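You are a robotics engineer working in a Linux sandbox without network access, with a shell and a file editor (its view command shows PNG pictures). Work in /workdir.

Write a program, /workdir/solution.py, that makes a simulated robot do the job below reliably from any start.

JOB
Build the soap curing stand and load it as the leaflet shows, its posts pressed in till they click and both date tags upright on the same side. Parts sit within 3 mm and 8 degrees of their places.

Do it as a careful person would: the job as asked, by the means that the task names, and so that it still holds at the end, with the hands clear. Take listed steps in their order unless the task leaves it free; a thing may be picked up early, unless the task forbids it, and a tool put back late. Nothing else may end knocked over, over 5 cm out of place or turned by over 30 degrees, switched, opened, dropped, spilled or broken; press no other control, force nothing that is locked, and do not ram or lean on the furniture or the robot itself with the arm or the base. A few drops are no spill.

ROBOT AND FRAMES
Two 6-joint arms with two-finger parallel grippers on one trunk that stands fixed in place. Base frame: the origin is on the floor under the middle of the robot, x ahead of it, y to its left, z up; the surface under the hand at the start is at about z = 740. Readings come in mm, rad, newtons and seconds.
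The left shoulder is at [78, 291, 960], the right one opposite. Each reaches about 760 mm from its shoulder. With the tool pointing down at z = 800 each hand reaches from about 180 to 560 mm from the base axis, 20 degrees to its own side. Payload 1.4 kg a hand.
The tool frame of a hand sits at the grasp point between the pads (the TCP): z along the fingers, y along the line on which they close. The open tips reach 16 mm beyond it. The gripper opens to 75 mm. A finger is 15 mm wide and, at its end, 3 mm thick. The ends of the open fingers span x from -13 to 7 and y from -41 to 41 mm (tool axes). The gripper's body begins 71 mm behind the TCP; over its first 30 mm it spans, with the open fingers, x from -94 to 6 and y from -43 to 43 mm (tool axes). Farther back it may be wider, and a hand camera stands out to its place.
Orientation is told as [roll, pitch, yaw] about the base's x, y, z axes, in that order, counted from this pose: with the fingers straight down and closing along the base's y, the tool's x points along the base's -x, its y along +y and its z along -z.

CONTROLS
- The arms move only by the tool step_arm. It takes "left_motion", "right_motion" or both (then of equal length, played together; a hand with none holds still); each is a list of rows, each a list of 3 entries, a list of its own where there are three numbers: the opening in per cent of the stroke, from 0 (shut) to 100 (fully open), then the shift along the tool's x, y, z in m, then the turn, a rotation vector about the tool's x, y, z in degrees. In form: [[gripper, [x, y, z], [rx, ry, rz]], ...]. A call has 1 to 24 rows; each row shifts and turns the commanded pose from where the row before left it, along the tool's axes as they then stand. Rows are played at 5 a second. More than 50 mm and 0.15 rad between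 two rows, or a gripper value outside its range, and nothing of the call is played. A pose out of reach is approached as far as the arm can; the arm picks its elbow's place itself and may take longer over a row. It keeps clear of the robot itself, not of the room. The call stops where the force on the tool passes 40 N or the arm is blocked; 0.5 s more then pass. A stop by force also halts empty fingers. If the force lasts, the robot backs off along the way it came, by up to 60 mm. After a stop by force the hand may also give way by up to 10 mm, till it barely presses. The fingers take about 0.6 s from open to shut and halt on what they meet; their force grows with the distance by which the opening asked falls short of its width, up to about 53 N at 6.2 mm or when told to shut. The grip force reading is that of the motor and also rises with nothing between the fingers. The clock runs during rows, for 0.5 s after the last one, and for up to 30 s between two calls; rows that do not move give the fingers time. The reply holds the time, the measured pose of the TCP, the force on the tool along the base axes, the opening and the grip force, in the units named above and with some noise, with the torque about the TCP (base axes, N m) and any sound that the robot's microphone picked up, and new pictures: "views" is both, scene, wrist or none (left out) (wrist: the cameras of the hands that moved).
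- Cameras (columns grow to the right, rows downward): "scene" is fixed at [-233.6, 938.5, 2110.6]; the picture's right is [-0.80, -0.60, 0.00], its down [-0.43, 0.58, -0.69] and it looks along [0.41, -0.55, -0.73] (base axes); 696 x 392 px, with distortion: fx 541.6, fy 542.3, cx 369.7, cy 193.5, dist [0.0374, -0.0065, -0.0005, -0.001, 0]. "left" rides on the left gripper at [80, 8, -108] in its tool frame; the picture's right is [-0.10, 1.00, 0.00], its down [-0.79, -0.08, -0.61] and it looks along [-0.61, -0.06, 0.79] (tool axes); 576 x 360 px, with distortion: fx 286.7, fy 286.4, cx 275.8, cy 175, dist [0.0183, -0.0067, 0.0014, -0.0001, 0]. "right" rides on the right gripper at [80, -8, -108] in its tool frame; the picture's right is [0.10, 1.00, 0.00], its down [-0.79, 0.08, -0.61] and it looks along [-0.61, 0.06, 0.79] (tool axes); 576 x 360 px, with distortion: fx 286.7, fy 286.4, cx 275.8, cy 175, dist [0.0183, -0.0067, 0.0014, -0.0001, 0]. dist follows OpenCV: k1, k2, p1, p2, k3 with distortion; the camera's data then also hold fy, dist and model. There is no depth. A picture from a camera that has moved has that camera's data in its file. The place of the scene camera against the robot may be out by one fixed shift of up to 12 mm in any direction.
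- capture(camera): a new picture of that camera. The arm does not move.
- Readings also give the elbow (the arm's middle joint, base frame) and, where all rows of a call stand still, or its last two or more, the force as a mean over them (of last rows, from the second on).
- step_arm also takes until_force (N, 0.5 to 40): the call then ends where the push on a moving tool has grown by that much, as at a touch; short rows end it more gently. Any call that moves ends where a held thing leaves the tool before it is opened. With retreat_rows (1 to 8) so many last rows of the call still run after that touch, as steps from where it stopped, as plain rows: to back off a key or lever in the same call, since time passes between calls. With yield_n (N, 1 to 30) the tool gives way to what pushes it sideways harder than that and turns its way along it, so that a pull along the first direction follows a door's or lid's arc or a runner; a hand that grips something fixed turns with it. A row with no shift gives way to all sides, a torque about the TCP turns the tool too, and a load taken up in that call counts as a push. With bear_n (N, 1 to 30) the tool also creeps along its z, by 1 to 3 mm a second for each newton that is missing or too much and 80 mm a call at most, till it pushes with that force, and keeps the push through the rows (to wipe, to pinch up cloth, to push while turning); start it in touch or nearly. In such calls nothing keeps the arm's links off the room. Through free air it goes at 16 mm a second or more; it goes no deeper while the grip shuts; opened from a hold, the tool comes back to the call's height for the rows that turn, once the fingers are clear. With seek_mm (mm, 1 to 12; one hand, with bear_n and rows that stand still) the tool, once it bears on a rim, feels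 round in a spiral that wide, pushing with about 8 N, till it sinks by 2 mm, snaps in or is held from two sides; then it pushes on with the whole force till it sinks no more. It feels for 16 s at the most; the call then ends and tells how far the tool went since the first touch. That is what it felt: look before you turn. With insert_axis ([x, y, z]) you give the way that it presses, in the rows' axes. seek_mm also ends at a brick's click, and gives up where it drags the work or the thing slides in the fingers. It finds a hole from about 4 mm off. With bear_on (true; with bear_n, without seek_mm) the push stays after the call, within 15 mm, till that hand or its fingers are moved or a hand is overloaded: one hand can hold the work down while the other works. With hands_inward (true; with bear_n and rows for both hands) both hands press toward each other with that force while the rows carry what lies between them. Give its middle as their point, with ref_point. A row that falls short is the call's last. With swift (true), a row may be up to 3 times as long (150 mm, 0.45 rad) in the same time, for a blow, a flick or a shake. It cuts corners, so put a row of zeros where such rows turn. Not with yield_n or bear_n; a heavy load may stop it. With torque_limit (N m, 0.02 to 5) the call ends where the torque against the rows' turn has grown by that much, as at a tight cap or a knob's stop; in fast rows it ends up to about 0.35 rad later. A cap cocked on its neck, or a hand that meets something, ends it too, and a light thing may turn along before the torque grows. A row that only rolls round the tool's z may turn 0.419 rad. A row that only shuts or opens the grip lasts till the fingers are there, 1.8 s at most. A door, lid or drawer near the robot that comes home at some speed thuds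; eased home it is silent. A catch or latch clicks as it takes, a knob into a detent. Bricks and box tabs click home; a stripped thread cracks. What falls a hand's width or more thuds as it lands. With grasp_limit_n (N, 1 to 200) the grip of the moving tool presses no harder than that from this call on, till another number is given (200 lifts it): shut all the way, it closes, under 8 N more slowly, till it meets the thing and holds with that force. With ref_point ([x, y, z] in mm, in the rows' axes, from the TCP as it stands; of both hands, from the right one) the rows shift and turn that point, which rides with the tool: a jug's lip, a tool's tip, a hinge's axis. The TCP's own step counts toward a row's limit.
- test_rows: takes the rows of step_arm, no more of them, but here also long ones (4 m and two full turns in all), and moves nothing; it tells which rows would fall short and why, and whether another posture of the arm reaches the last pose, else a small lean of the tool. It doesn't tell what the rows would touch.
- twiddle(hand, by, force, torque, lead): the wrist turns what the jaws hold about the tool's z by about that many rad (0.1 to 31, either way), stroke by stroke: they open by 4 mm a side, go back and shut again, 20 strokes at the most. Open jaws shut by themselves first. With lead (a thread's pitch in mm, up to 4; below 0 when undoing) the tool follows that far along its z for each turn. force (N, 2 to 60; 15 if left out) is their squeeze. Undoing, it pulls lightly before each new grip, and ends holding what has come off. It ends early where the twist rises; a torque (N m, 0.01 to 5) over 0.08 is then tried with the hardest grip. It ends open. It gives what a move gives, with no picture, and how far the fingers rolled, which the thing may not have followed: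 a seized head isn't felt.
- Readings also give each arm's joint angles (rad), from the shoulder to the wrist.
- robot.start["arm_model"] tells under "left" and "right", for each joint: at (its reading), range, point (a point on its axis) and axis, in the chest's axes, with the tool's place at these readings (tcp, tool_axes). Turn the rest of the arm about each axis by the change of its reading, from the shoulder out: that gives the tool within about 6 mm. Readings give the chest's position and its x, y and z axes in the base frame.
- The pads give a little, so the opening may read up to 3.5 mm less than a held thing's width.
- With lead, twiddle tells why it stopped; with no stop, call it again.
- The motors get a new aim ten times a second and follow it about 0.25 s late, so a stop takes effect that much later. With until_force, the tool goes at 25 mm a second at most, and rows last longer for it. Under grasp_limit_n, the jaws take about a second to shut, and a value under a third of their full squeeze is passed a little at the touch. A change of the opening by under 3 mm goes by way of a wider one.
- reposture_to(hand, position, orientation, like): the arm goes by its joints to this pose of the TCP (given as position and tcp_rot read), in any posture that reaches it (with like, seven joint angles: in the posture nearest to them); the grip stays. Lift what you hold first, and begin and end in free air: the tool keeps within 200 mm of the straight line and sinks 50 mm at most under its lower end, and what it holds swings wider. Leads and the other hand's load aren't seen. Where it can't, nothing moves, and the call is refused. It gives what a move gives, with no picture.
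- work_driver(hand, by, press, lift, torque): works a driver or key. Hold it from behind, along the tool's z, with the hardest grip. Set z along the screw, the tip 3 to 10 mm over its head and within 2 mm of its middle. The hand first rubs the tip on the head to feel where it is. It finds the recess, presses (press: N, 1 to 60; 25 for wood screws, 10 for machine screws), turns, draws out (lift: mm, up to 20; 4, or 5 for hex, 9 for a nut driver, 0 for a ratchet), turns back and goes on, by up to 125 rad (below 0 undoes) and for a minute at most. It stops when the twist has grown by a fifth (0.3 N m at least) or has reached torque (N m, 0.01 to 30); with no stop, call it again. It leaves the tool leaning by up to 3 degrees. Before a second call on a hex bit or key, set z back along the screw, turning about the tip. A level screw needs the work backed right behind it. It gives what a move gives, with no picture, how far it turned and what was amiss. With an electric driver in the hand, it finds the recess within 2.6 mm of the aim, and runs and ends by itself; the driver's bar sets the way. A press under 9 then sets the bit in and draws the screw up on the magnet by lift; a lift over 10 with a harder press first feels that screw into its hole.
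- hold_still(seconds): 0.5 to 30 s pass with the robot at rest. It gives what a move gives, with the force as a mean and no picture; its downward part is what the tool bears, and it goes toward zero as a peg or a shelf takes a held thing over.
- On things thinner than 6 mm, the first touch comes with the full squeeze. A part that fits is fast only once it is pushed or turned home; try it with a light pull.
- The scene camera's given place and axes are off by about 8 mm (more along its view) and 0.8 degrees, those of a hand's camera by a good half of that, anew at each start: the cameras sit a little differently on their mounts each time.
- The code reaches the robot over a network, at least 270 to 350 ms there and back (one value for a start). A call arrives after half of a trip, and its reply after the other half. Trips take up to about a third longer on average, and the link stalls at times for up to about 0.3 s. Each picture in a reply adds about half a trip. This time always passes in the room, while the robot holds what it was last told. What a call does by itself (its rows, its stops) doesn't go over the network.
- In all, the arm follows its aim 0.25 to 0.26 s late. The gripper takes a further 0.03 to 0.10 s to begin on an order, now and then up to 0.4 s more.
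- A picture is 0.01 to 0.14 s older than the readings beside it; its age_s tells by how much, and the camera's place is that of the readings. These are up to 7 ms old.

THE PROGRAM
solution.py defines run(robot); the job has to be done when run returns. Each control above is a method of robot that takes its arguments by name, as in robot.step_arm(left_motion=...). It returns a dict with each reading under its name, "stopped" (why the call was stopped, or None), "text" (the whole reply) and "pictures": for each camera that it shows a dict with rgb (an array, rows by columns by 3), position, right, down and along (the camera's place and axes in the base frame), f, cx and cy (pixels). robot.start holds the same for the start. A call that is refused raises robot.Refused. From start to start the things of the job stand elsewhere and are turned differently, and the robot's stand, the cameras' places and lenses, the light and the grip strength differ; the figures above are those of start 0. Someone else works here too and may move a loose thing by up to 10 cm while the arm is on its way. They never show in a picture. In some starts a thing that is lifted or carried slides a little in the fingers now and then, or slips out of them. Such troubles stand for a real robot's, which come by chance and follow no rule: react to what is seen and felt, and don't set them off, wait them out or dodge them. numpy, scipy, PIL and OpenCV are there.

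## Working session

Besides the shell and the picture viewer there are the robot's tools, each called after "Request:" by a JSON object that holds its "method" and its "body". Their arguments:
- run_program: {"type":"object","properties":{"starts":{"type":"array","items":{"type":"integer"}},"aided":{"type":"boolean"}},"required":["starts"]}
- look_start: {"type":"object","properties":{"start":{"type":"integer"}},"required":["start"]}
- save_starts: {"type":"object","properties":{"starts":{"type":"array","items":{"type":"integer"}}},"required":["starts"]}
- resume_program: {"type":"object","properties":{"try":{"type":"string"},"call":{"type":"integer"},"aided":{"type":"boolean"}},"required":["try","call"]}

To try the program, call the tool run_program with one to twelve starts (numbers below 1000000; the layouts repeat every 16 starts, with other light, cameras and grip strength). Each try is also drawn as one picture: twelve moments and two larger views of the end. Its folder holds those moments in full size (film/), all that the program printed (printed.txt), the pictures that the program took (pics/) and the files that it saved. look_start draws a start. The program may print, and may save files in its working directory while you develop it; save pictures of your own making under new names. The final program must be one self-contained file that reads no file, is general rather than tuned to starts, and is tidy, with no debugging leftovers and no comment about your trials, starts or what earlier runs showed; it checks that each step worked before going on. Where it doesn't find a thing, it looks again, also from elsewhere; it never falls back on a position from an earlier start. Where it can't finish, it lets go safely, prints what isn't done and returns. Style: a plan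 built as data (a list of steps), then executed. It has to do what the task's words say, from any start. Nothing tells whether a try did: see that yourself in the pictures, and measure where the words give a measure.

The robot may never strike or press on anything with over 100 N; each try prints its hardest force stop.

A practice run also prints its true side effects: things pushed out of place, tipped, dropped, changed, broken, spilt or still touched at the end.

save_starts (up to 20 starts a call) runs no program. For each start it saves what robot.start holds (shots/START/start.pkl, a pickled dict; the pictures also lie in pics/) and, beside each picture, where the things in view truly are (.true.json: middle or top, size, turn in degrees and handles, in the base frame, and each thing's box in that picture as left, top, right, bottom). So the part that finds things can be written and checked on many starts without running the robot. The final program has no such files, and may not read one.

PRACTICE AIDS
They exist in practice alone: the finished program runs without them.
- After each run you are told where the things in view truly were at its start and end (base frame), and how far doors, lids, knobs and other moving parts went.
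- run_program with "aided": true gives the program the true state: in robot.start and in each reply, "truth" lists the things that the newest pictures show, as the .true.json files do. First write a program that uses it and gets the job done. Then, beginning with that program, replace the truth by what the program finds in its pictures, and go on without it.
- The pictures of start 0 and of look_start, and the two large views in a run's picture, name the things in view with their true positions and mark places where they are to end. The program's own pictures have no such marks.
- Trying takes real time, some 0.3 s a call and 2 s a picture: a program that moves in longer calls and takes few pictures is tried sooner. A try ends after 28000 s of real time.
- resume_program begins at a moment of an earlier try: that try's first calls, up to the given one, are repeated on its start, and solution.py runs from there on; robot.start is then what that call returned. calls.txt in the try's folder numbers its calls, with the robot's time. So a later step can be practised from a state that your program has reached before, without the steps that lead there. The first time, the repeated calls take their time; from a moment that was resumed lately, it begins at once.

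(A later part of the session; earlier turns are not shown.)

```bash
cd /workdir; ls; wc -l src/*.py; cat mk.sh; cat dev/spy.py
```

```text
dev
k0.py
mk.sh
pics
runs
shots
solution.py
src
start0
tr.py
v
    93 src/10_geometry.py
   202 src/20_arm.py
   128 src/25_shapes.py
   260 src/30_picture.py
   167 src/40_trays.py
   229 src/45_search.py
   101 src/50_room.py
   323 src/60_planner.py
   306 src/70_scene.py
   421 src/80_job.py
    43 src/90_plan.py
  2273 total
cd /workdir; cat src/*.py dev/spy.py dev/trace.py > solution.py; python -m pyflakes solution.py 2>/dev/null | head; python -c "import solution"


import pickle, time, os, traceback
np.set_printoptions(precision=1, suppress=True, linewidth=200)
cv2.setNumThreads(1)
LOG = open("log.txt", "w") if os.path.basename(os.path.dirname(os.getcwd())) == "runs" else None


def say(*a):
    print(*a, file=LOG, flush=True)


def packed(r):
    r = dict(r); r["pictures"] = {h: {**p, "rgb": cv2.imencode(".png", np.asarray(p["rgb"], np.uint8))[1]} for h, p in r.get("pictures", {}).items()}
    return r


class Spy:
    def __init__(s, robot):
        s.r = robot; s.start = robot.start; s.Refused = robot.Refused; s.n = 0; s.t0 = time.time(); s.truth = None
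        s.f = open("log.pkl", "wb"); pickle.dump(packed(s.start), s.f)

    def __getattr__(s, name):
        def call(**k):
            r = getattr(s.r, name)(**k); s.n += 1; pickle.dump((name, k, packed(r)), s.f); s.f.flush()
            if r.get("truth"): s.truth = r["truth"]
            if name != "capture":
                h = "left" if "left_motion" in k else "right"
                say("   #%d t%.0f/%.0f/%.0f %s n%d" % (s.n, r["time_s"], time.time() - s.t0, time.process_time(), h[0], len(k.get(h + "_motion", []))),
                    " ".join("%s=%s" % (a[:5], b) for a, b in k.items() if "motion" not in a),
                    np.array(r[h + "_position"]), "F", np.array(r[h + "_contact_force"]), "w", r[h + "_gripper_width"], r[h + "_finger_force"], (r["stopped"] or "")[:110], r.get("heard") or "")
            else: say("   #%d picture %s" % (s.n, k["camera"]))
            return r
        return call
```

```bash
cd /workdir; cat src/10_geometry.py src/20_arm.py
```

```text
"""Builds the soap curing stand and loads it as the leaflet shows.

Lengths are in mm and poses are 4 x 4 matrices in the robot's base frame. Everything is
found with the two hand cameras. The job itself is the list PLAN at the end of the file.
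"""
import functools
import itertools
from collections import namedtuple

import cv2
import numpy as np


class Trouble(Exception):
    """Something did not work as it should."""


class Dropped(Trouble):
    """A held thing has left the fingers."""

    def __init__(self, thing):
        super().__init__(f"the {thing.name} slipped out of the fingers")
        self.thing = thing


# ------------------------------------------------------------------------------ geometry

X, Y, Z = np.eye(3)
inverse = np.linalg.inv


def norm(vectors):
    return np.linalg.norm(vectors, axis=-1)


def unit(vectors):
    return vectors / (norm(vectors)[..., None] + 1e-12)


def shift(position):
    pose = np.eye(4)
    pose[:3, 3] = position
    return pose


def twist(step):
    """The pose of a step given as three shifts and a rotation vector in rad."""
    pose = shift(step[:3])
    pose[:3, :3] = cv2.Rodrigues(np.array(step[3:], float))[0]
    return pose


def turn(axis, degrees):
    return twist(np.r_[0, 0, 0, axis * np.radians(degrees)])


def difference(start, end):
    """The step that leads from one pose to another, in the axes of the first."""
    step = inverse(start) @ end
    return np.r_[step[:3, 3], cv2.Rodrigues(step[:3, :3].copy())[0].ravel()]


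def apart(first, second):
    """Distance and angle in degrees between two poses."""
    step = difference(first, second)
    return norm(step[:3]), np.degrees(norm(step[3:]))


def carry(pose, points):
    """Points given in a frame, in the frame that its pose is given in."""
    return points @ pose[:3, :3].T + pose[:3, 3]


def heading(vector):
    return np.degrees(np.arctan2(vector[1], vector[0]))


def level(position, yaw):
    return shift(position) @ turn(Z, yaw)


def hand_pose(position, yaw=0, lean=0, roll=0):
    """Fingers down, turned by yaw; a positive lean points them away from the camera."""
    return level(position, yaw) @ turn(X, roll) @ turn(Y, 180 - lean)


def straight(start, end, pace, least=0):
    """Poses on the straight way to end, at most pace mm apart."""
    step = difference(start, end)
    count = int(max(norm(step[:3]) / pace, norm(step[3:]) * 300 / pace, least)) + 1
    return [start @ twist(step * (k + 1) / count) for k in range(count)]


# ---------------------------------------------------------------------------------- arms

UPPER_ARM, FOREARM, FOREARM_BEND = 264.0, np.hypot(60, 245), np.arctan2(60, 245)
WRIST_LINK = 74.0
WRIST_TO_TCP = np.array([44.0, 0.0, 166.3])
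JOINT_LOW = np.array([-2.58, -1.535, 0.035, -1.535, 0.035, -2.059])
JOINT_HIGH = np.array([3.01, 2.059, 3.05, 1.535, 3.106, 2.059])
STROKE = 75.0
# The joints give with the posture, but only slowly: by about so many rad in a row.
GIVE_PACE = 0.012


def spin(axis, angle):
    """Rotation matrices about a coordinate axis (0, 1, 2) for an array of angles."""
    matrix = np.zeros(np.shape(angle) + (3, 3))
    first, second = (axis + 1) % 3, (axis + 2) % 3
    matrix[..., axis, axis] = 1
    matrix[..., first, first] = matrix[..., second, second] = np.cos(angle)
    matrix[..., second, first] = np.sin(angle)
    matrix[..., first, second] = -np.sin(angle)
    return matrix


class Chain:
    """The kinematics of one arm as drawn. All methods take arrays of joints or poses."""

    def __init__(self, side):
        self.side = side
        self.shoulder = np.array([60.0, 300.0 * side, 960.0])
        self.flange = np.array([[1, 0, 0], [0, 0, -side], [0, side, 0]], float)

    def links(self, joints):
        """Elbow, end of the forearm and wrist."""
        azimuth = -self.side * joints[..., :1]
        pitch = np.cumsum(joints[..., 1:4], axis=-1) - [0, FOREARM_BEND, 0]
        lengths = np.array([UPPER_ARM, FOREARM, WRIST_LINK])
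        out = 20 + np.cumsum(lengths * np.sin(pitch), axis=-1)
        up = np.cumsum(lengths * np.cos(pitch), axis=-1)
        return self.shoulder + np.stack([out * np.cos(azimuth), out * np.sin(azimuth), up], -1)

    def forward(self, joints):
        rotation = (spin(2, -self.side * joints[..., 0]) @ spin(1, joints[..., 1:4].sum(-1))
                    @ spin(0, -self.side * joints[..., 4]) @ spin(1, joints[..., 5]) @ self.flange)
        pose = np.zeros(joints.shape[:-1] + (4, 4))
        pose[..., :3, :3] = rotation
        pose[..., :3, 3] = self.links(joints)[..., 2, :] + rotation @ WRIST_TO_TCP
        pose[..., 3, 3] = 1
        return pose

    def solve(self, pose):
        """The joints for a pose, and by how many mm the arm could stretch farther."""
        rotation = pose[..., :3, :3]
        wrist = pose[..., :3, 3] - rotation @ WRIST_TO_TCP - self.shoulder
        azimuth = np.arctan2(wrist[..., 1], wrist[..., 0])
        local = spin(2, -azimuth) @ rotation
        pitch = np.arctan2(local[..., 0, 2], local[..., 2, 2]) % (2 * np.pi)
        out = norm(wrist[..., :2]) - 20 - WRIST_LINK * np.sin(pitch)
        up = wrist[..., 2] - WRIST_LINK * np.cos(pitch)
        span = np.hypot(out, up)
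        bend = np.arccos(np.clip((span ** 2 - UPPER_ARM ** 2 - FOREARM ** 2)
                                 / (2 * UPPER_ARM * FOREARM), -1, 1))
        upper = np.arctan2(out, up) - np.arctan2(FOREARM * np.sin(bend),
                                                 UPPER_ARM + FOREARM * np.cos(bend))
        elbow = bend + FOREARM_BEND
        local = spin(1, -pitch) @ local
        swing = np.arctan2(local[..., 2, 2], -self.side * local[..., 1, 2])
        local = spin(0, self.side * swing) @ local @ self.flange.T
        joints = np.stack([-self.side * azimuth, upper, elbow, pitch - upper - elbow, swing,
                           np.arctan2(local[..., 0, 2], local[..., 0, 0])], -1)
        return joints, UPPER_ARM + FOREARM - span


def sag(joints):
    """How far the arm's own weight bends its joints, against a middling posture."""
    pitch = np.cumsum(joints[..., 1:4], axis=-1) - [0, FOREARM_BEND, 0]
    lever = np.sin(pitch)
    hand = (1.0 + 0.8 * np.sin(joints[..., 4])) * lever[..., 2]
    bent = np.zeros_like(joints)
    bent[..., 1] = 0.03 * (8.7 * lever[..., 0] + 5.2 * lever[..., 1] + hand - 10)
    bent[..., 2] = 0.2 * (5.2 * lever[..., 1] + hand - 5.5)
    bent[..., 3] = 0.35 * (hand - 0.7)
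    return np.radians(bent)


class Arm:
    """One arm. Poses are true ones: the errors of its readings are taken out here.

    error holds the offsets of the six joints, the shift of the shoulder and the step by
    which the camera sits off its mount.
    """

    def __init__(self, robot, name, side):
        self.robot, self.name, self.side = robot, name, side
        self.chain = Chain(side)
        self.error = np.zeros(15)
        self.note(robot.start)
        self.mount = inverse(self.read) @ camera_pose(robot.start["pictures"][name])
        self.fingertip = None
        self.opening, self.asked, self.aimed = self.width, self.width, self.joints
        self.load, self.hold, self.span = None, None, 0.0
        self.heard = ""

    def note(self, reply):
        roll, pitch, yaw = np.degrees(reply[self.name + "_tcp_rot"])
        self.read = (shift(reply[self.name + "_position"]) @ turn(Z, yaw) @ turn(Y, pitch)
                     @ turn(X, roll) @ turn(Y, 180))
        self.joints = self.chain.solve(self.read)[0]
        self.width = reply[self.name + "_gripper_width"]

    def true(self, joints, error=None):
        error = self.error if error is None else error
        return shift(error[6:9]) @ self.chain.forward(joints + error[:6] + sag(joints))

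    def true_joints(self, joints):
        return self.chain.solve(self.true(joints))[0]

    @property
    def pose(self):
        return self.true(self.joints)

    @property
    def aim(self):
        """The pose that the last move was meant to reach."""
        return self.true(self.aimed)

    @property
    def eye(self):
        """The camera's pose in the tool frame."""
        return self.mount @ twist(self.error[9:])

    def solve(self, pose):
        """The joint readings for true poses, and the room left (below 0: out of reach)."""
        joints, stretch = self.chain.solve(shift(-self.error[6:9]) @ pose)
        joints = joints - self.error[:6]
        joints = joints - sag(joints)
        limits = np.minimum(joints - JOINT_LOW, JOINT_HIGH - joints).min(-1)
        elbow = np.maximum(joints[..., 2] - FOREARM_BEND, 0)
        stretch = np.minimum(stretch, (UPPER_ARM + FOREARM) * (1 - np.cos(elbow / 2)))
        return joints, np.minimum(stretch - 4, 150 * (limits - 0.04))

    def send(self, steps, **options):
        """Plays steps of the tool. Returns whether the robot stopped them.

        The fingers take up a new opening only once they are well away from where they were.
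        """
        gone = np.cumsum([norm(step[:3]) for step in steps])
        grips = np.clip(100 * np.where(gone < min(50, gone[-1]), self.asked, self.opening) / STROKE, 0, 100)
        rows = [[grip, (step[:3] / 1000).tolist(), np.degrees(step[3:]).tolist()]
                for grip, step in zip(grips.tolist(), steps)]
        self.asked = self.opening
        for first in range(0, len(rows), 24):
            reply = self.robot.step_arm(**{self.name + "_motion": rows[first:first + 24]}, **options)
            self.note(reply)
            self.heard += str(reply.get("heard") or "")
            if self.load and self.width < self.span / 2:
                thing, self.load, self.aimed = self.load, None, self.joints
                thing.pose = self.pose @ self.hold
                raise Dropped(thing)
            if reply["stopped"]:
                self.aimed = self.joints
                return True
        return False

    def play(self, way, onward=False, **options):
        """Moves through a list of joint readings. Returns whether the move was stopped.

        A move starts where the arm has got to, which takes out its droop. An onward move
        starts from the last aim instead, so that pushes on something do not pile up.
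        """
        poses = [self.chain.forward(self.aimed) if onward else self.read]
        corners = np.vstack([self.aimed if onward else self.joints, way])
        for joints, give in zip(way, np.diff(self.true_joints(corners) - corners, axis=0)):
            poses += straight(poses[-1], self.chain.forward(joints), 43, abs(give).max() / GIVE_PACE)
        self.aimed = way[-1]
        return self.send([difference(*pair) for pair in zip(poses, poses[1:])], **options)

    def slide(self, pose, pace=20, onward=False, **options):
        """Moves to a pose in a straight line, by pace mm a row."""
        joints = self.solve(np.array(straight(self.aim if onward else self.pose, pose, pace)))[0]
        return self.play(joints, onward, **options)

    def settle(self, pose, point, tolerance):
        """Moves to a pose till a point of the tool frame is in its place, seen from above.

        Returns False if something keeps the tool from getting down there.
        """
        for _ in range(4):
            self.slide(pose, pace=5)
            astray = carry(self.pose, point) - carry(pose, point)
            if astray[2] > 4 or norm(astray[:2]) < tolerance:
                break
            pose = shift(max(astray[2] - 1, 0) * Z) @ pose
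        return astray[2] <= 4

    def look(self):
        return Picture(self.robot.capture(camera=self.name)["pictures"][self.name], self)

    def grip(self, opening, squeeze=None):
        self.opening = opening
        self.send([np.zeros(6)], **({} if squeeze is None else {"grasp_limit_n": squeeze}))
```

```bash
cd /workdir; cat src/25_shapes.py src/30_picture.py
```

```text
# -------------------------------------------------------------------------------- shapes
# An edge sample is a row of a point, the normals of its two faces and a kind.

OUTLINE, RIM, CREASE = 0, 1, 2
Shape = namedtuple("Shape", "edges boxes rounding")
TABLE_Z, MAT_Z = 740.0, 746.0
POCKETS_Y = (121.1, 78.6, 36.05, -36.05, -78.6, -121.1)
HOLES = {"back left": (34, 162.1), "back right": (34, -162.1),
         "front left": (-34, 162.1), "front right": (-34, -162.1)}
SLOT_X, POCKET_DEPTH, SLOT_DEPTH = -36.1, 12.0, 12.0
TRAY_TOP = {"base": 30.0, "deck": 20.0}
PLATE_TOP = {"base": 18.0, "deck": 8.0}
SOAP_HALF, TAG_HALF = np.array([35.0, 11.0, 25.0]), np.array([1.5, 20.0, 20.0])
POST_BODY, POST_PEG = 82.0, 12.0
HANDLE, HANDLE_HALF = np.array([4.0, 0.0, 39.0]), np.array([24.0, 5.0, 19.0])
CORNERS = np.array(list(itertools.product((-1, 1), repeat=3)))


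def edge(start, end, face, other, kind, spacing, least=1):
    start, end = np.array(start, float), np.array(end, float)
    length = norm(end - start)
    count = max(least, int(length / spacing))
    margin = min(1.0 / length, 0.5)
    along = margin + (np.arange(count) + 0.5) / count * (1 - 2 * margin)
    return np.c_[start + (end - start) * along[:, None], np.tile(np.r_[face, other, kind], (count, 1))]


def box_edges(centre, half, spacing):
    found = []
    for k, a, b in itertools.product(range(3), (-1, 1), (-1, 1)):
        along, face, other = np.eye(3)[k], a * np.eye(3)[k - 1], b * np.eye(3)[k - 2]
        middle = centre + (face + other) * half
        found.append(edge(middle - along * half, middle + along * half, face, other, OUTLINE, spacing,
                          least=12 if along @ half > 9 else 3))
    return np.vstack(found)


def recess_edges(centre, half, spacing):
    return np.vstack([edge(centre + (out - along) * half, centre + (out + along) * half, Z, -out, RIM, spacing)
                      for out, along in ((X, Y), (-X, Y), (Y, X), (-Y, X))])


def spokes(count):
    angle = np.arange(count) * 2 * np.pi / count
    return np.c_[np.cos(angle), np.sin(angle), np.zeros(count)]


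def tray_shape(name):
    plate, top = PLATE_TOP[name], TRAY_TOP[name]
    boxes = [(plate / 2 * Z, np.array([50, 178, plate / 2])), (top / 2 * Z, np.array([46, 141, top / 2]))]
    edges = [box_edges(centre, half, 8) for centre, half in boxes]
    edges += [recess_edges(np.array([0, y, top]), np.array([36.3, 12.3, 0]), 5.5) for y in POCKETS_Y]
    edges.append(recess_edges(np.array([SLOT_X, 0, top]), np.array([2.1, 21, 0]), 4))
    for x, y in HOLES.values():
        out = spokes(20)
        edges.append(np.c_[[x, y, plate] + out * (6.0 if name == "deck" else 5.4),
                           np.tile(Z, (20, 1)), -out, np.full(20, RIM)])
    if name == "deck":
        boxes.append((HANDLE, HANDLE_HALF))
    return Shape(np.vstack(edges), boxes, 0.0)


def block_shape(half, rounding, spacing):
    return Shape(box_edges(np.zeros(3), half - rounding, spacing), [(np.zeros(3), half)], rounding)


def post_shape():
    """A post about its middle: chamfered peg below, pointed peg above."""
    end = POST_BODY / 2
    parts = [[(0, -end - POST_PEG), (3.6, -end - POST_PEG), (5, -end - POST_PEG + 2), (5, -end)],
             [(0, -end), (9, -end), (9, end), (0, end)],
             [(5, end), (5, end + 7), (2.8, end + POST_PEG), (0, end + POST_PEG)]]
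    edges = []
    for part, out in itertools.product(parts, spokes(16)):
        sides = [carry(turn(Z, half), out) for half in (-11.25, 11.25)]
        before = None
        for (r0, z0), (r1, z1) in zip(part, part[1:]):
            face, *facets = (unit(radial * (z1 - z0) - Z * (r1 - r0)) for radial in [out] + sides)
            if z1 > z0:
                edges.append(edge(out * r0 + Z * z0, out * r1 + Z * z1, *facets, OUTLINE, 4 if r0 > 8 else 1.6))
            if before is not None:
                edges.append(np.r_[out * r0 + Z * z0, before, face, OUTLINE][None])
            before = face
    boxes = [(np.zeros(3), np.array([7.0, 8.5, end])), (np.zeros(3), np.array([2.0, 2.5, end + POST_PEG]))]
    return Shape(np.vstack(edges), boxes, 0.0)


SHAPES = {"base": tray_shape("base"), "deck": tray_shape("deck"), "post": post_shape(),
          "soap": block_shape(SOAP_HALF, 1.2, 4.5), "tag": block_shape(TAG_HALF, 0.3, 2.5)}


def finger_points(opening):
    """Points on the outlines of both fingers, in the tool frame."""
    points = []
    for z, thickness in ((16, 2.5), (6, 3.5), (-4, 5), (-15, 6.7), (-27, 12), (-40, 18), (-53, 24), (-71, 24)):
        far = -7 - (16 - z)
        for x in np.linspace(7.5, far, 2 + int((16 - z) / 17)):
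            points += [(x, side * (opening / 2 + out), z) for side in (-1, 1) for out in (0, thickness)]
    return np.array(points)


class Thing:
    """A part of the job: its kind (a key of SHAPES), colour and last known pose.

    vouched tells that it was doubted, but several pictures have just shown it in its place.
    """

    def __init__(self, kind, colour, pose, gripped=False):
        self.kind, self.colour, self.pose, self.gripped = kind, colour, pose, gripped
        self.shape = SHAPES[kind]
        self.seat, self.failures, self.drags, self.vouched, self.has_lain = None, [], 0, False, False

    @property
    def position(self):
        return self.pose[:3, 3]

    @property
    def name(self):
        return f"{self.colour} {self.kind}" if self.kind in ("soap", "tag") else self.kind

    def covers(self, points, margin):
        """Which points lie above or below the thing, or within a margin of it."""
        corners = np.vstack([centre + half * CORNERS for centre, half in self.shape.boxes])
        middle, size, yaw = cv2.minAreaRect(carry(self.pose, corners)[:, :2].astype(np.float32))
        local = (points[..., :2] - middle) @ turn(Z, yaw)[:2, :2]
        return np.all(abs(local) < np.array(size) / 2 + margin, -1)


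# ------------------------------------------------------------------------------ pictures

# Logs of red over green and of green over blue. Charcoal is a grey darker than what is round it.
COLOURS = {"grey": (0.04, 0.12), "charcoal": (0.17, 0.2), "clay": (-0.13, 0.35), "rose": (0.36, 0.03),
           "honey": (0.27, 1.05), "blue": (-0.25, -0.15), "orange": (0.36, 0.7), "wood": (0.27, 0.42),
           "brown": (0.42, 0.4)}
UNSEEN, GREY, CHARCOAL = -1, 0, 1
FINGER, BODY = 1, 2


def unlike(logs, colour):
    """How far the logs of colours are from a named colour, which pales in bright light."""
    red, green, blue = np.moveaxis(logs, -1, 0)
    strength = 1 - 0.7 * (green - 4.95).clip(0)
    return np.hypot(red - green - strength * COLOURS[colour][0], 0.7 * (green - blue - strength * COLOURS[colour][1]))


def camera_pose(shot):
    left, _, right = np.linalg.svd(np.array([shot["right"], shot["down"], shot["along"]]).T)
    pose = shift(shot["position"])
    pose[:3, :3] = left @ right
    return pose


class Picture:
    """A picture of a hand camera, with the pose that it was taken from."""

    def __init__(self, shot, arm):
        self.arm, self.width = arm, arm.width
        self.joints = arm.chain.solve(camera_pose(shot) @ inverse(arm.mount))[0]
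        self.rgb = cv2.GaussianBlur(np.asarray(shot["rgb"], np.uint8), (0, 0), 0.6)
        self.focal = np.array([shot["f"], shot.get("fy", shot["f"])])
        self.centre = np.array([shot["cx"], shot["cy"]])
        self.dist = np.array(shot.get("dist", np.zeros(5)), float)
        self.size = np.array(self.rgb.shape[1::-1])
        self.update()

    def update(self):
        """Works out the camera's pose, and which pixels the hand covers."""
        self.tool = self.arm.true(self.joints)
        self.pose = self.tool @ self.arm.eye
        self.hand = np.zeros(self.rgb.shape[:2], np.uint8)
        fingers = finger_points(self.width + 0.01)
        body = np.array(list(itertools.product((7, -94), (-46, 46), (-66, -100))), float)
        for part, mark in ((fingers[fingers[:, 1] > 0], FINGER), (fingers[fingers[:, 1] < 0], FINGER), (body, BODY)):
            pixels = self.project(carry(self.tool, part))
            cv2.fillConvexPoly(self.hand, cv2.convexHull(pixels.round().astype(np.int32)), mark)
        self.hand = cv2.dilate(self.hand, np.ones((9, 9), np.uint8))

    def local(self, points):
        return (points - self.pose[:3, 3]) @ self.pose[:3, :3]

    def project(self, points):
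        local = self.local(points)
        x, y = np.moveaxis(local[..., :2] / np.maximum(local[..., 2:], 1), -1, 0).clip(-4, 4)
        k1, k2, p1, p2 = self.dist[:4]
        r2 = np.minimum(x * x + y * y, 2)
        radial = 1 + k1 * r2 + k2 * r2 * r2
        return self.centre + self.focal * np.stack([x * radial + 2 * p1 * x * y + p2 * (r2 + 2 * x * x),
                                                    y * radial + p1 * (r2 + 2 * y * y) + 2 * p2 * x * y], -1)

    def sees(self, points, pixels):
        """Which points lie in the picture and not behind the hand."""
        inside = np.all((pixels > 2) & (pixels < self.size - 3), -1) & (self.local(points)[..., 2] > 20)
        whole = np.where(inside[..., None], pixels, 0).round().astype(int)
        in_tool = (points - self.tool[:3, 3]) @ self.tool[:3, :3]
        between = (abs(in_tool[..., 1]) < self.width / 2 + 2) & (self.width > 14) & (in_tool[..., 2] > -60)
        cover = self.hand[whole[..., 1], whole[..., 0]]
        return inside & ((cover == 0) | (in_tool[..., 0] > 9) | between & (cover == FINGER))

    def colours(self, pixels):
        """The colours at a two-dimensional array of pixels."""
        pixels = pixels.astype(np.float32)
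        return cv2.remap(self.rgb, pixels[..., 0], pixels[..., 1], cv2.INTER_LINEAR,
                         borderMode=cv2.BORDER_REPLICATE).astype(np.float32)

    def named(self):
        """The number of the nearest named colour of each pixel."""
        logs = np.log(self.rgb.astype(np.float32) + 6)
        distances = [unlike(logs, colour) for colour in COLOURS]
        distances[CHARCOAL] += (logs[..., 1] > 4.8)
        named = np.argmin(distances, 0).astype(np.int8)
        around = cv2.morphologyEx(logs[..., 1], cv2.MORPH_CLOSE, np.ones((91, 91), np.uint8))
        dark = (around - logs[..., 1] > 0.42) & (logs[..., 1] < 4.65)
        return np.where(named <= CHARCOAL, dark, named)

    def labels(self, points):
        """The number of the named colour at each point, or UNSEEN."""
        pixels = self.project(points)
        seen = self.sees(points, pixels)
        columns, rows = pixels[seen].round().astype(int).T
        found = np.full(seen.shape, UNSEEN, np.int8)
        found[seen] = self.named[rows, columns]
        return found


def hidden(eye, points, boxes, inset=0.3):
    """Which points have one of the boxes between them and the eye."""
    found = np.zeros(len(points), bool)
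    way = eye - points + 1e-9
    for centre, half in boxes:
        low, high = (centre - half + inset - points) / way, (centre + half - inset - points) / way
        enter, leave = np.minimum(low, high).max(1), np.maximum(low, high).min(1)
        found |= (leave > np.maximum(enter, 0)) & (enter < 1)
    return found


def behind(picture, points, things):
    """Which points the picture can't show for one of the things."""
    found = np.zeros(len(points), bool)
    for thing in things:
        back = inverse(thing.pose)
        found |= hidden(carry(back, picture.pose[:3, 3]), carry(back, points), thing.shape.boxes)
    return found


def visible_edges(picture, thing, pose, others=()):
    """Points on the edges that the picture shows of a thing, their outward normals and kinds.

    Gripped charcoal shows its creases better than its outline. A gripped post's top is in the hand's shade.
    A gripped tag is seen on edge: only its corners tell how it hangs, so they count threefold.
    """
    edges, boxes, rounding = thing.shape
    if thing.kind == "post":
        pose = pose @ turn(Z, heading(carry(inverse(pose), picture.pose[:3, 3])))
    eye = carry(inverse(pose), picture.pose[:3, 3])
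    way = unit(eye - edges[:, :3])
    facing = np.stack([(way * edges[:, 3:6]).sum(1), (way * edges[:, 6:9]).sum(1)])
    front, back = facing > 0
    corner = (thing.gripped and thing.kind == "tag") & (edges[:, 3] == 0) & (edges[:, 6] == 0)
    crease = (facing.min(0) > 0.12) & (corner | (thing.gripped and thing.colour == "charcoal"))
    shaded = (edges[:, 2] > POST_BODY / 2) & (thing.gripped and thing.kind == "post")
    keep = np.where(edges[:, 9] == RIM, front, front != back) & ~shaded | crease
    keep = np.repeat(np.arange(len(edges)), keep * (1 + 2 * corner))
    edges, kinds = edges[keep], np.where(crease, CREASE, edges[:, 9])[keep]
    points = edges[:, :3]
    normals = unit(np.cross(np.cross(edges[:, 3:6], edges[:, 6:9]), points - eye))
    outward = edges[:, 6:9] + edges[:, 3:6] * (kinds != RIM)[:, None]
    normals *= np.sign((normals * outward).sum(1))[:, None]
    points = points + rounding * np.where((kinds == CREASE)[:, None], unit(outward), normals)
    keep = np.ones(len(points), bool)
    if len(boxes) > 1:
        keep = ~hidden(eye, points, boxes) & ((kinds == RIM) | ~hidden(2 * points - eye, points, boxes))
    points, normals, kinds = carry(pose, points[keep]), normals[keep] @ pose[:3, :3].T, kinds[keep]
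    keep = picture.sees(points, picture.project(points)) & ~behind(picture, points, others)
    return points[keep], normals[keep], kinds[keep]


def edge_strength(rgb, thing, kinds):
    """How much the colours along lines across a thing's edges look like leaving it, at each step."""
    logs = np.log(rgb + 6)
    if thing.kind in TRAY_TOP:
        like = logs[..., 0] - logs[..., 2] * (kinds == OUTLINE)[:, None]
        return 0.95 * (like[:, 2:-6] - like[:, 6:-2])
    away, light = unlike(logs, thing.colour), logs[..., 1]
    own = (2.5 - away[:, :-8] / 0.12).clip(0, 1)
    if thing.colour == "charcoal":
        away, own = away + 0.7 * light, own * ((4.8 - light[:, :-8]) / 0.2).clip(0, 1)
    rise = np.sqrt((away[:, 6:-2] - away[:, 2:-6]).clip(0) * (away[:, 8:] - away[:, :-8]).clip(0))
    shading = (abs(light[:, 2:-6] - light[:, 6:-2]) - 0.03).clip(0, 0.2)
    if thing.gripped:
        near, far = norm(logs[:, 6:-2] - logs[:, 2:-6]), norm(logs[:, 8:] - logs[:, :-8])
        crease = 1.5 * (2 * near - far) if thing.kind == "tag" else 0.9 * np.sqrt(near * far)
        rise = np.where((kinds == CREASE)[:, None], np.maximum(crease, rise * (thing.kind != "tag")),
                        np.maximum(0.5 * np.sqrt(near * far), rise + 0.01)) - 0.01
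    return own * (rise + shading * (0.5 if thing.kind == "post" else 0.2))


def match_edges(picture, thing, pixels, across, kinds, reach):
    """How far outward each edge lies from where it is expected (pixels), and how clear it is."""
    steps = np.arange(-reach - 2, reach + 2.01, 0.5)
    line = pixels[:, None] + across[:, None] * steps[:, None]
    along = across[:, None, ::-1] * [1.3, -1.3]
    rgb = sum(picture.colours(line + k * along) for k in (-1, 0, 1)) / 3
    drop = edge_strength(rgb, thing, kinds)
    slope = norm(rgb[:, 4:-2] - rgb[:, 2:-4])
    peak = (slope[:, 1:-1] >= slope[:, :-2]) & (slope[:, 1:-1] > slope[:, 2:])
    worth = peak * np.sqrt(drop.clip(0, 0.5)) * np.exp(-0.8 * (steps[4:-4] / reach) ** 2)
    best, rows = worth.argmax(1), np.arange(len(pixels))
    before, top, after = (slope[rows, best + k] for k in range(3))
    offset = steps[best + 4] + 0.25 * (before - after) / np.minimum(before - 2 * top + after, -1e-6)
    clear = np.clip((drop[rows, best] - 0.02) / 0.1, 0, 1) * (worth.max(1) > 0)
    return offset.clip(-reach, reach), clear


Fit = namedtuple("Fit", "pose support samples information")


def moved(pose, step):
    """A pose shifted and turned about its own origin, both along the base frame's axes."""
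    return shift(pose[:3, 3] + step[:3]) @ twist(np.r_[0, 0, 0, step[3:]]) @ shift(-pose[:3, 3]) @ pose


def step_between(start, end):
    return np.r_[end[:3, 3] - start[:3, 3], cv2.Rodrigues(end[:3, :3] @ start[:3, :3].T)[0].ravel()]


def spread(along, degrees, axes=np.eye(3)):
    """The information matrix of a pose known to so many mm and degrees along the given axes."""
    sigma = np.r_[np.broadcast_to(along, 3), np.radians(np.broadcast_to(degrees, 3))]
    both = np.kron(np.eye(2), axes)
    return both @ np.diag(sigma ** -2.0) @ both.T


def fit_edges(pictures, thing, start, prior, reaches, others=(), expected=None):
    """Moves the thing's model from start onto its edges in the pictures.

    prior holds it to the expected pose. Each of several pictures may be off by a pixel or
    two. support counts the edge samples that agree in the end.
    """
    pose, expected, size = start, start if expected is None else expected, 6 + 2 * len(pictures)
    stiffness, slips = np.eye(size) * (0.5 if len(pictures) > 1 else 1e6), np.zeros(size - 6)
    stiffness[:6, :6] = prior
    for reach in reaches:
        rows, offsets, weights = [np.zeros((0, size))], [[]], [[]]
        for k, picture in enumerate(pictures):
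            points, normals, kinds = visible_edges(picture, thing, pose, others)
            if len(points):
                across, own = (normals @ picture.pose[:3, :3])[:, :2], slice(2 * k, 2 * k + 2)
                scale = picture.focal[0] / picture.local(points)[:, 2] / norm(across)
                row = np.zeros((len(points), size))
                row[:, :6] = np.c_[normals, np.cross(points - pose[:3, 3], normals)] * scale[:, None]
                row[:, 6:][:, own] = unit(across)
                offset, clear = match_edges(picture, thing, picture.project(points) + slips[own], unit(across),
                                            kinds, reach)
                rows.append(row)
                offsets.append(offset)
                weights.append(clear)
        rows, offsets, weights = np.vstack(rows), np.concatenate(offsets), np.concatenate(weights)
        astray, step = np.r_[step_between(expected, pose), slips], np.zeros(size)
        for k in range(4):
            weighted = rows.T * (0.3 * weights / (1 + ((offsets - rows @ step) * (2 + k) / reach) ** 2))
            step = np.linalg.solve(weighted @ rows + stiffness, weighted @ offsets - stiffness @ astray)
        pose, slips = moved(pose, step[:6]), slips + step[6:]
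    agreed = weights * np.exp(-0.5 * ((offsets - rows @ step) / max(0.6, 0.25 * reach)) ** 2)
    return Fit(pose, agreed.sum(), len(agreed), (weighted @ rows)[:6, :6])


def share(fit):
    return fit.support / max(fit.samples, 12)


def merit(fit):
    return fit.support * share(fit)


def filling(pictures, thing, others):
    """Which part of a thing, as far as the pictures show it, has its colour."""
    centre, half = thing.shape.boxes[0]
    points = carry(thing.pose, centre + half * np.array(list(itertools.product((-0.7, -0.25, 0.25, 0.7), repeat=3))))
    alike = []
    for picture in pictures:
        pixels = picture.project(points)
        logs = np.log(picture.colours(pixels[None])[0] + 6)
        like = (unlike(logs, thing.colour) < 0.24) & (logs[:, 1] < (4.8 if thing.colour == "charcoal" else 9))
        alike += like[picture.sees(points, pixels) & ~behind(picture, points, others)].tolist()
    return np.mean(alike) if alike else 0.0
```

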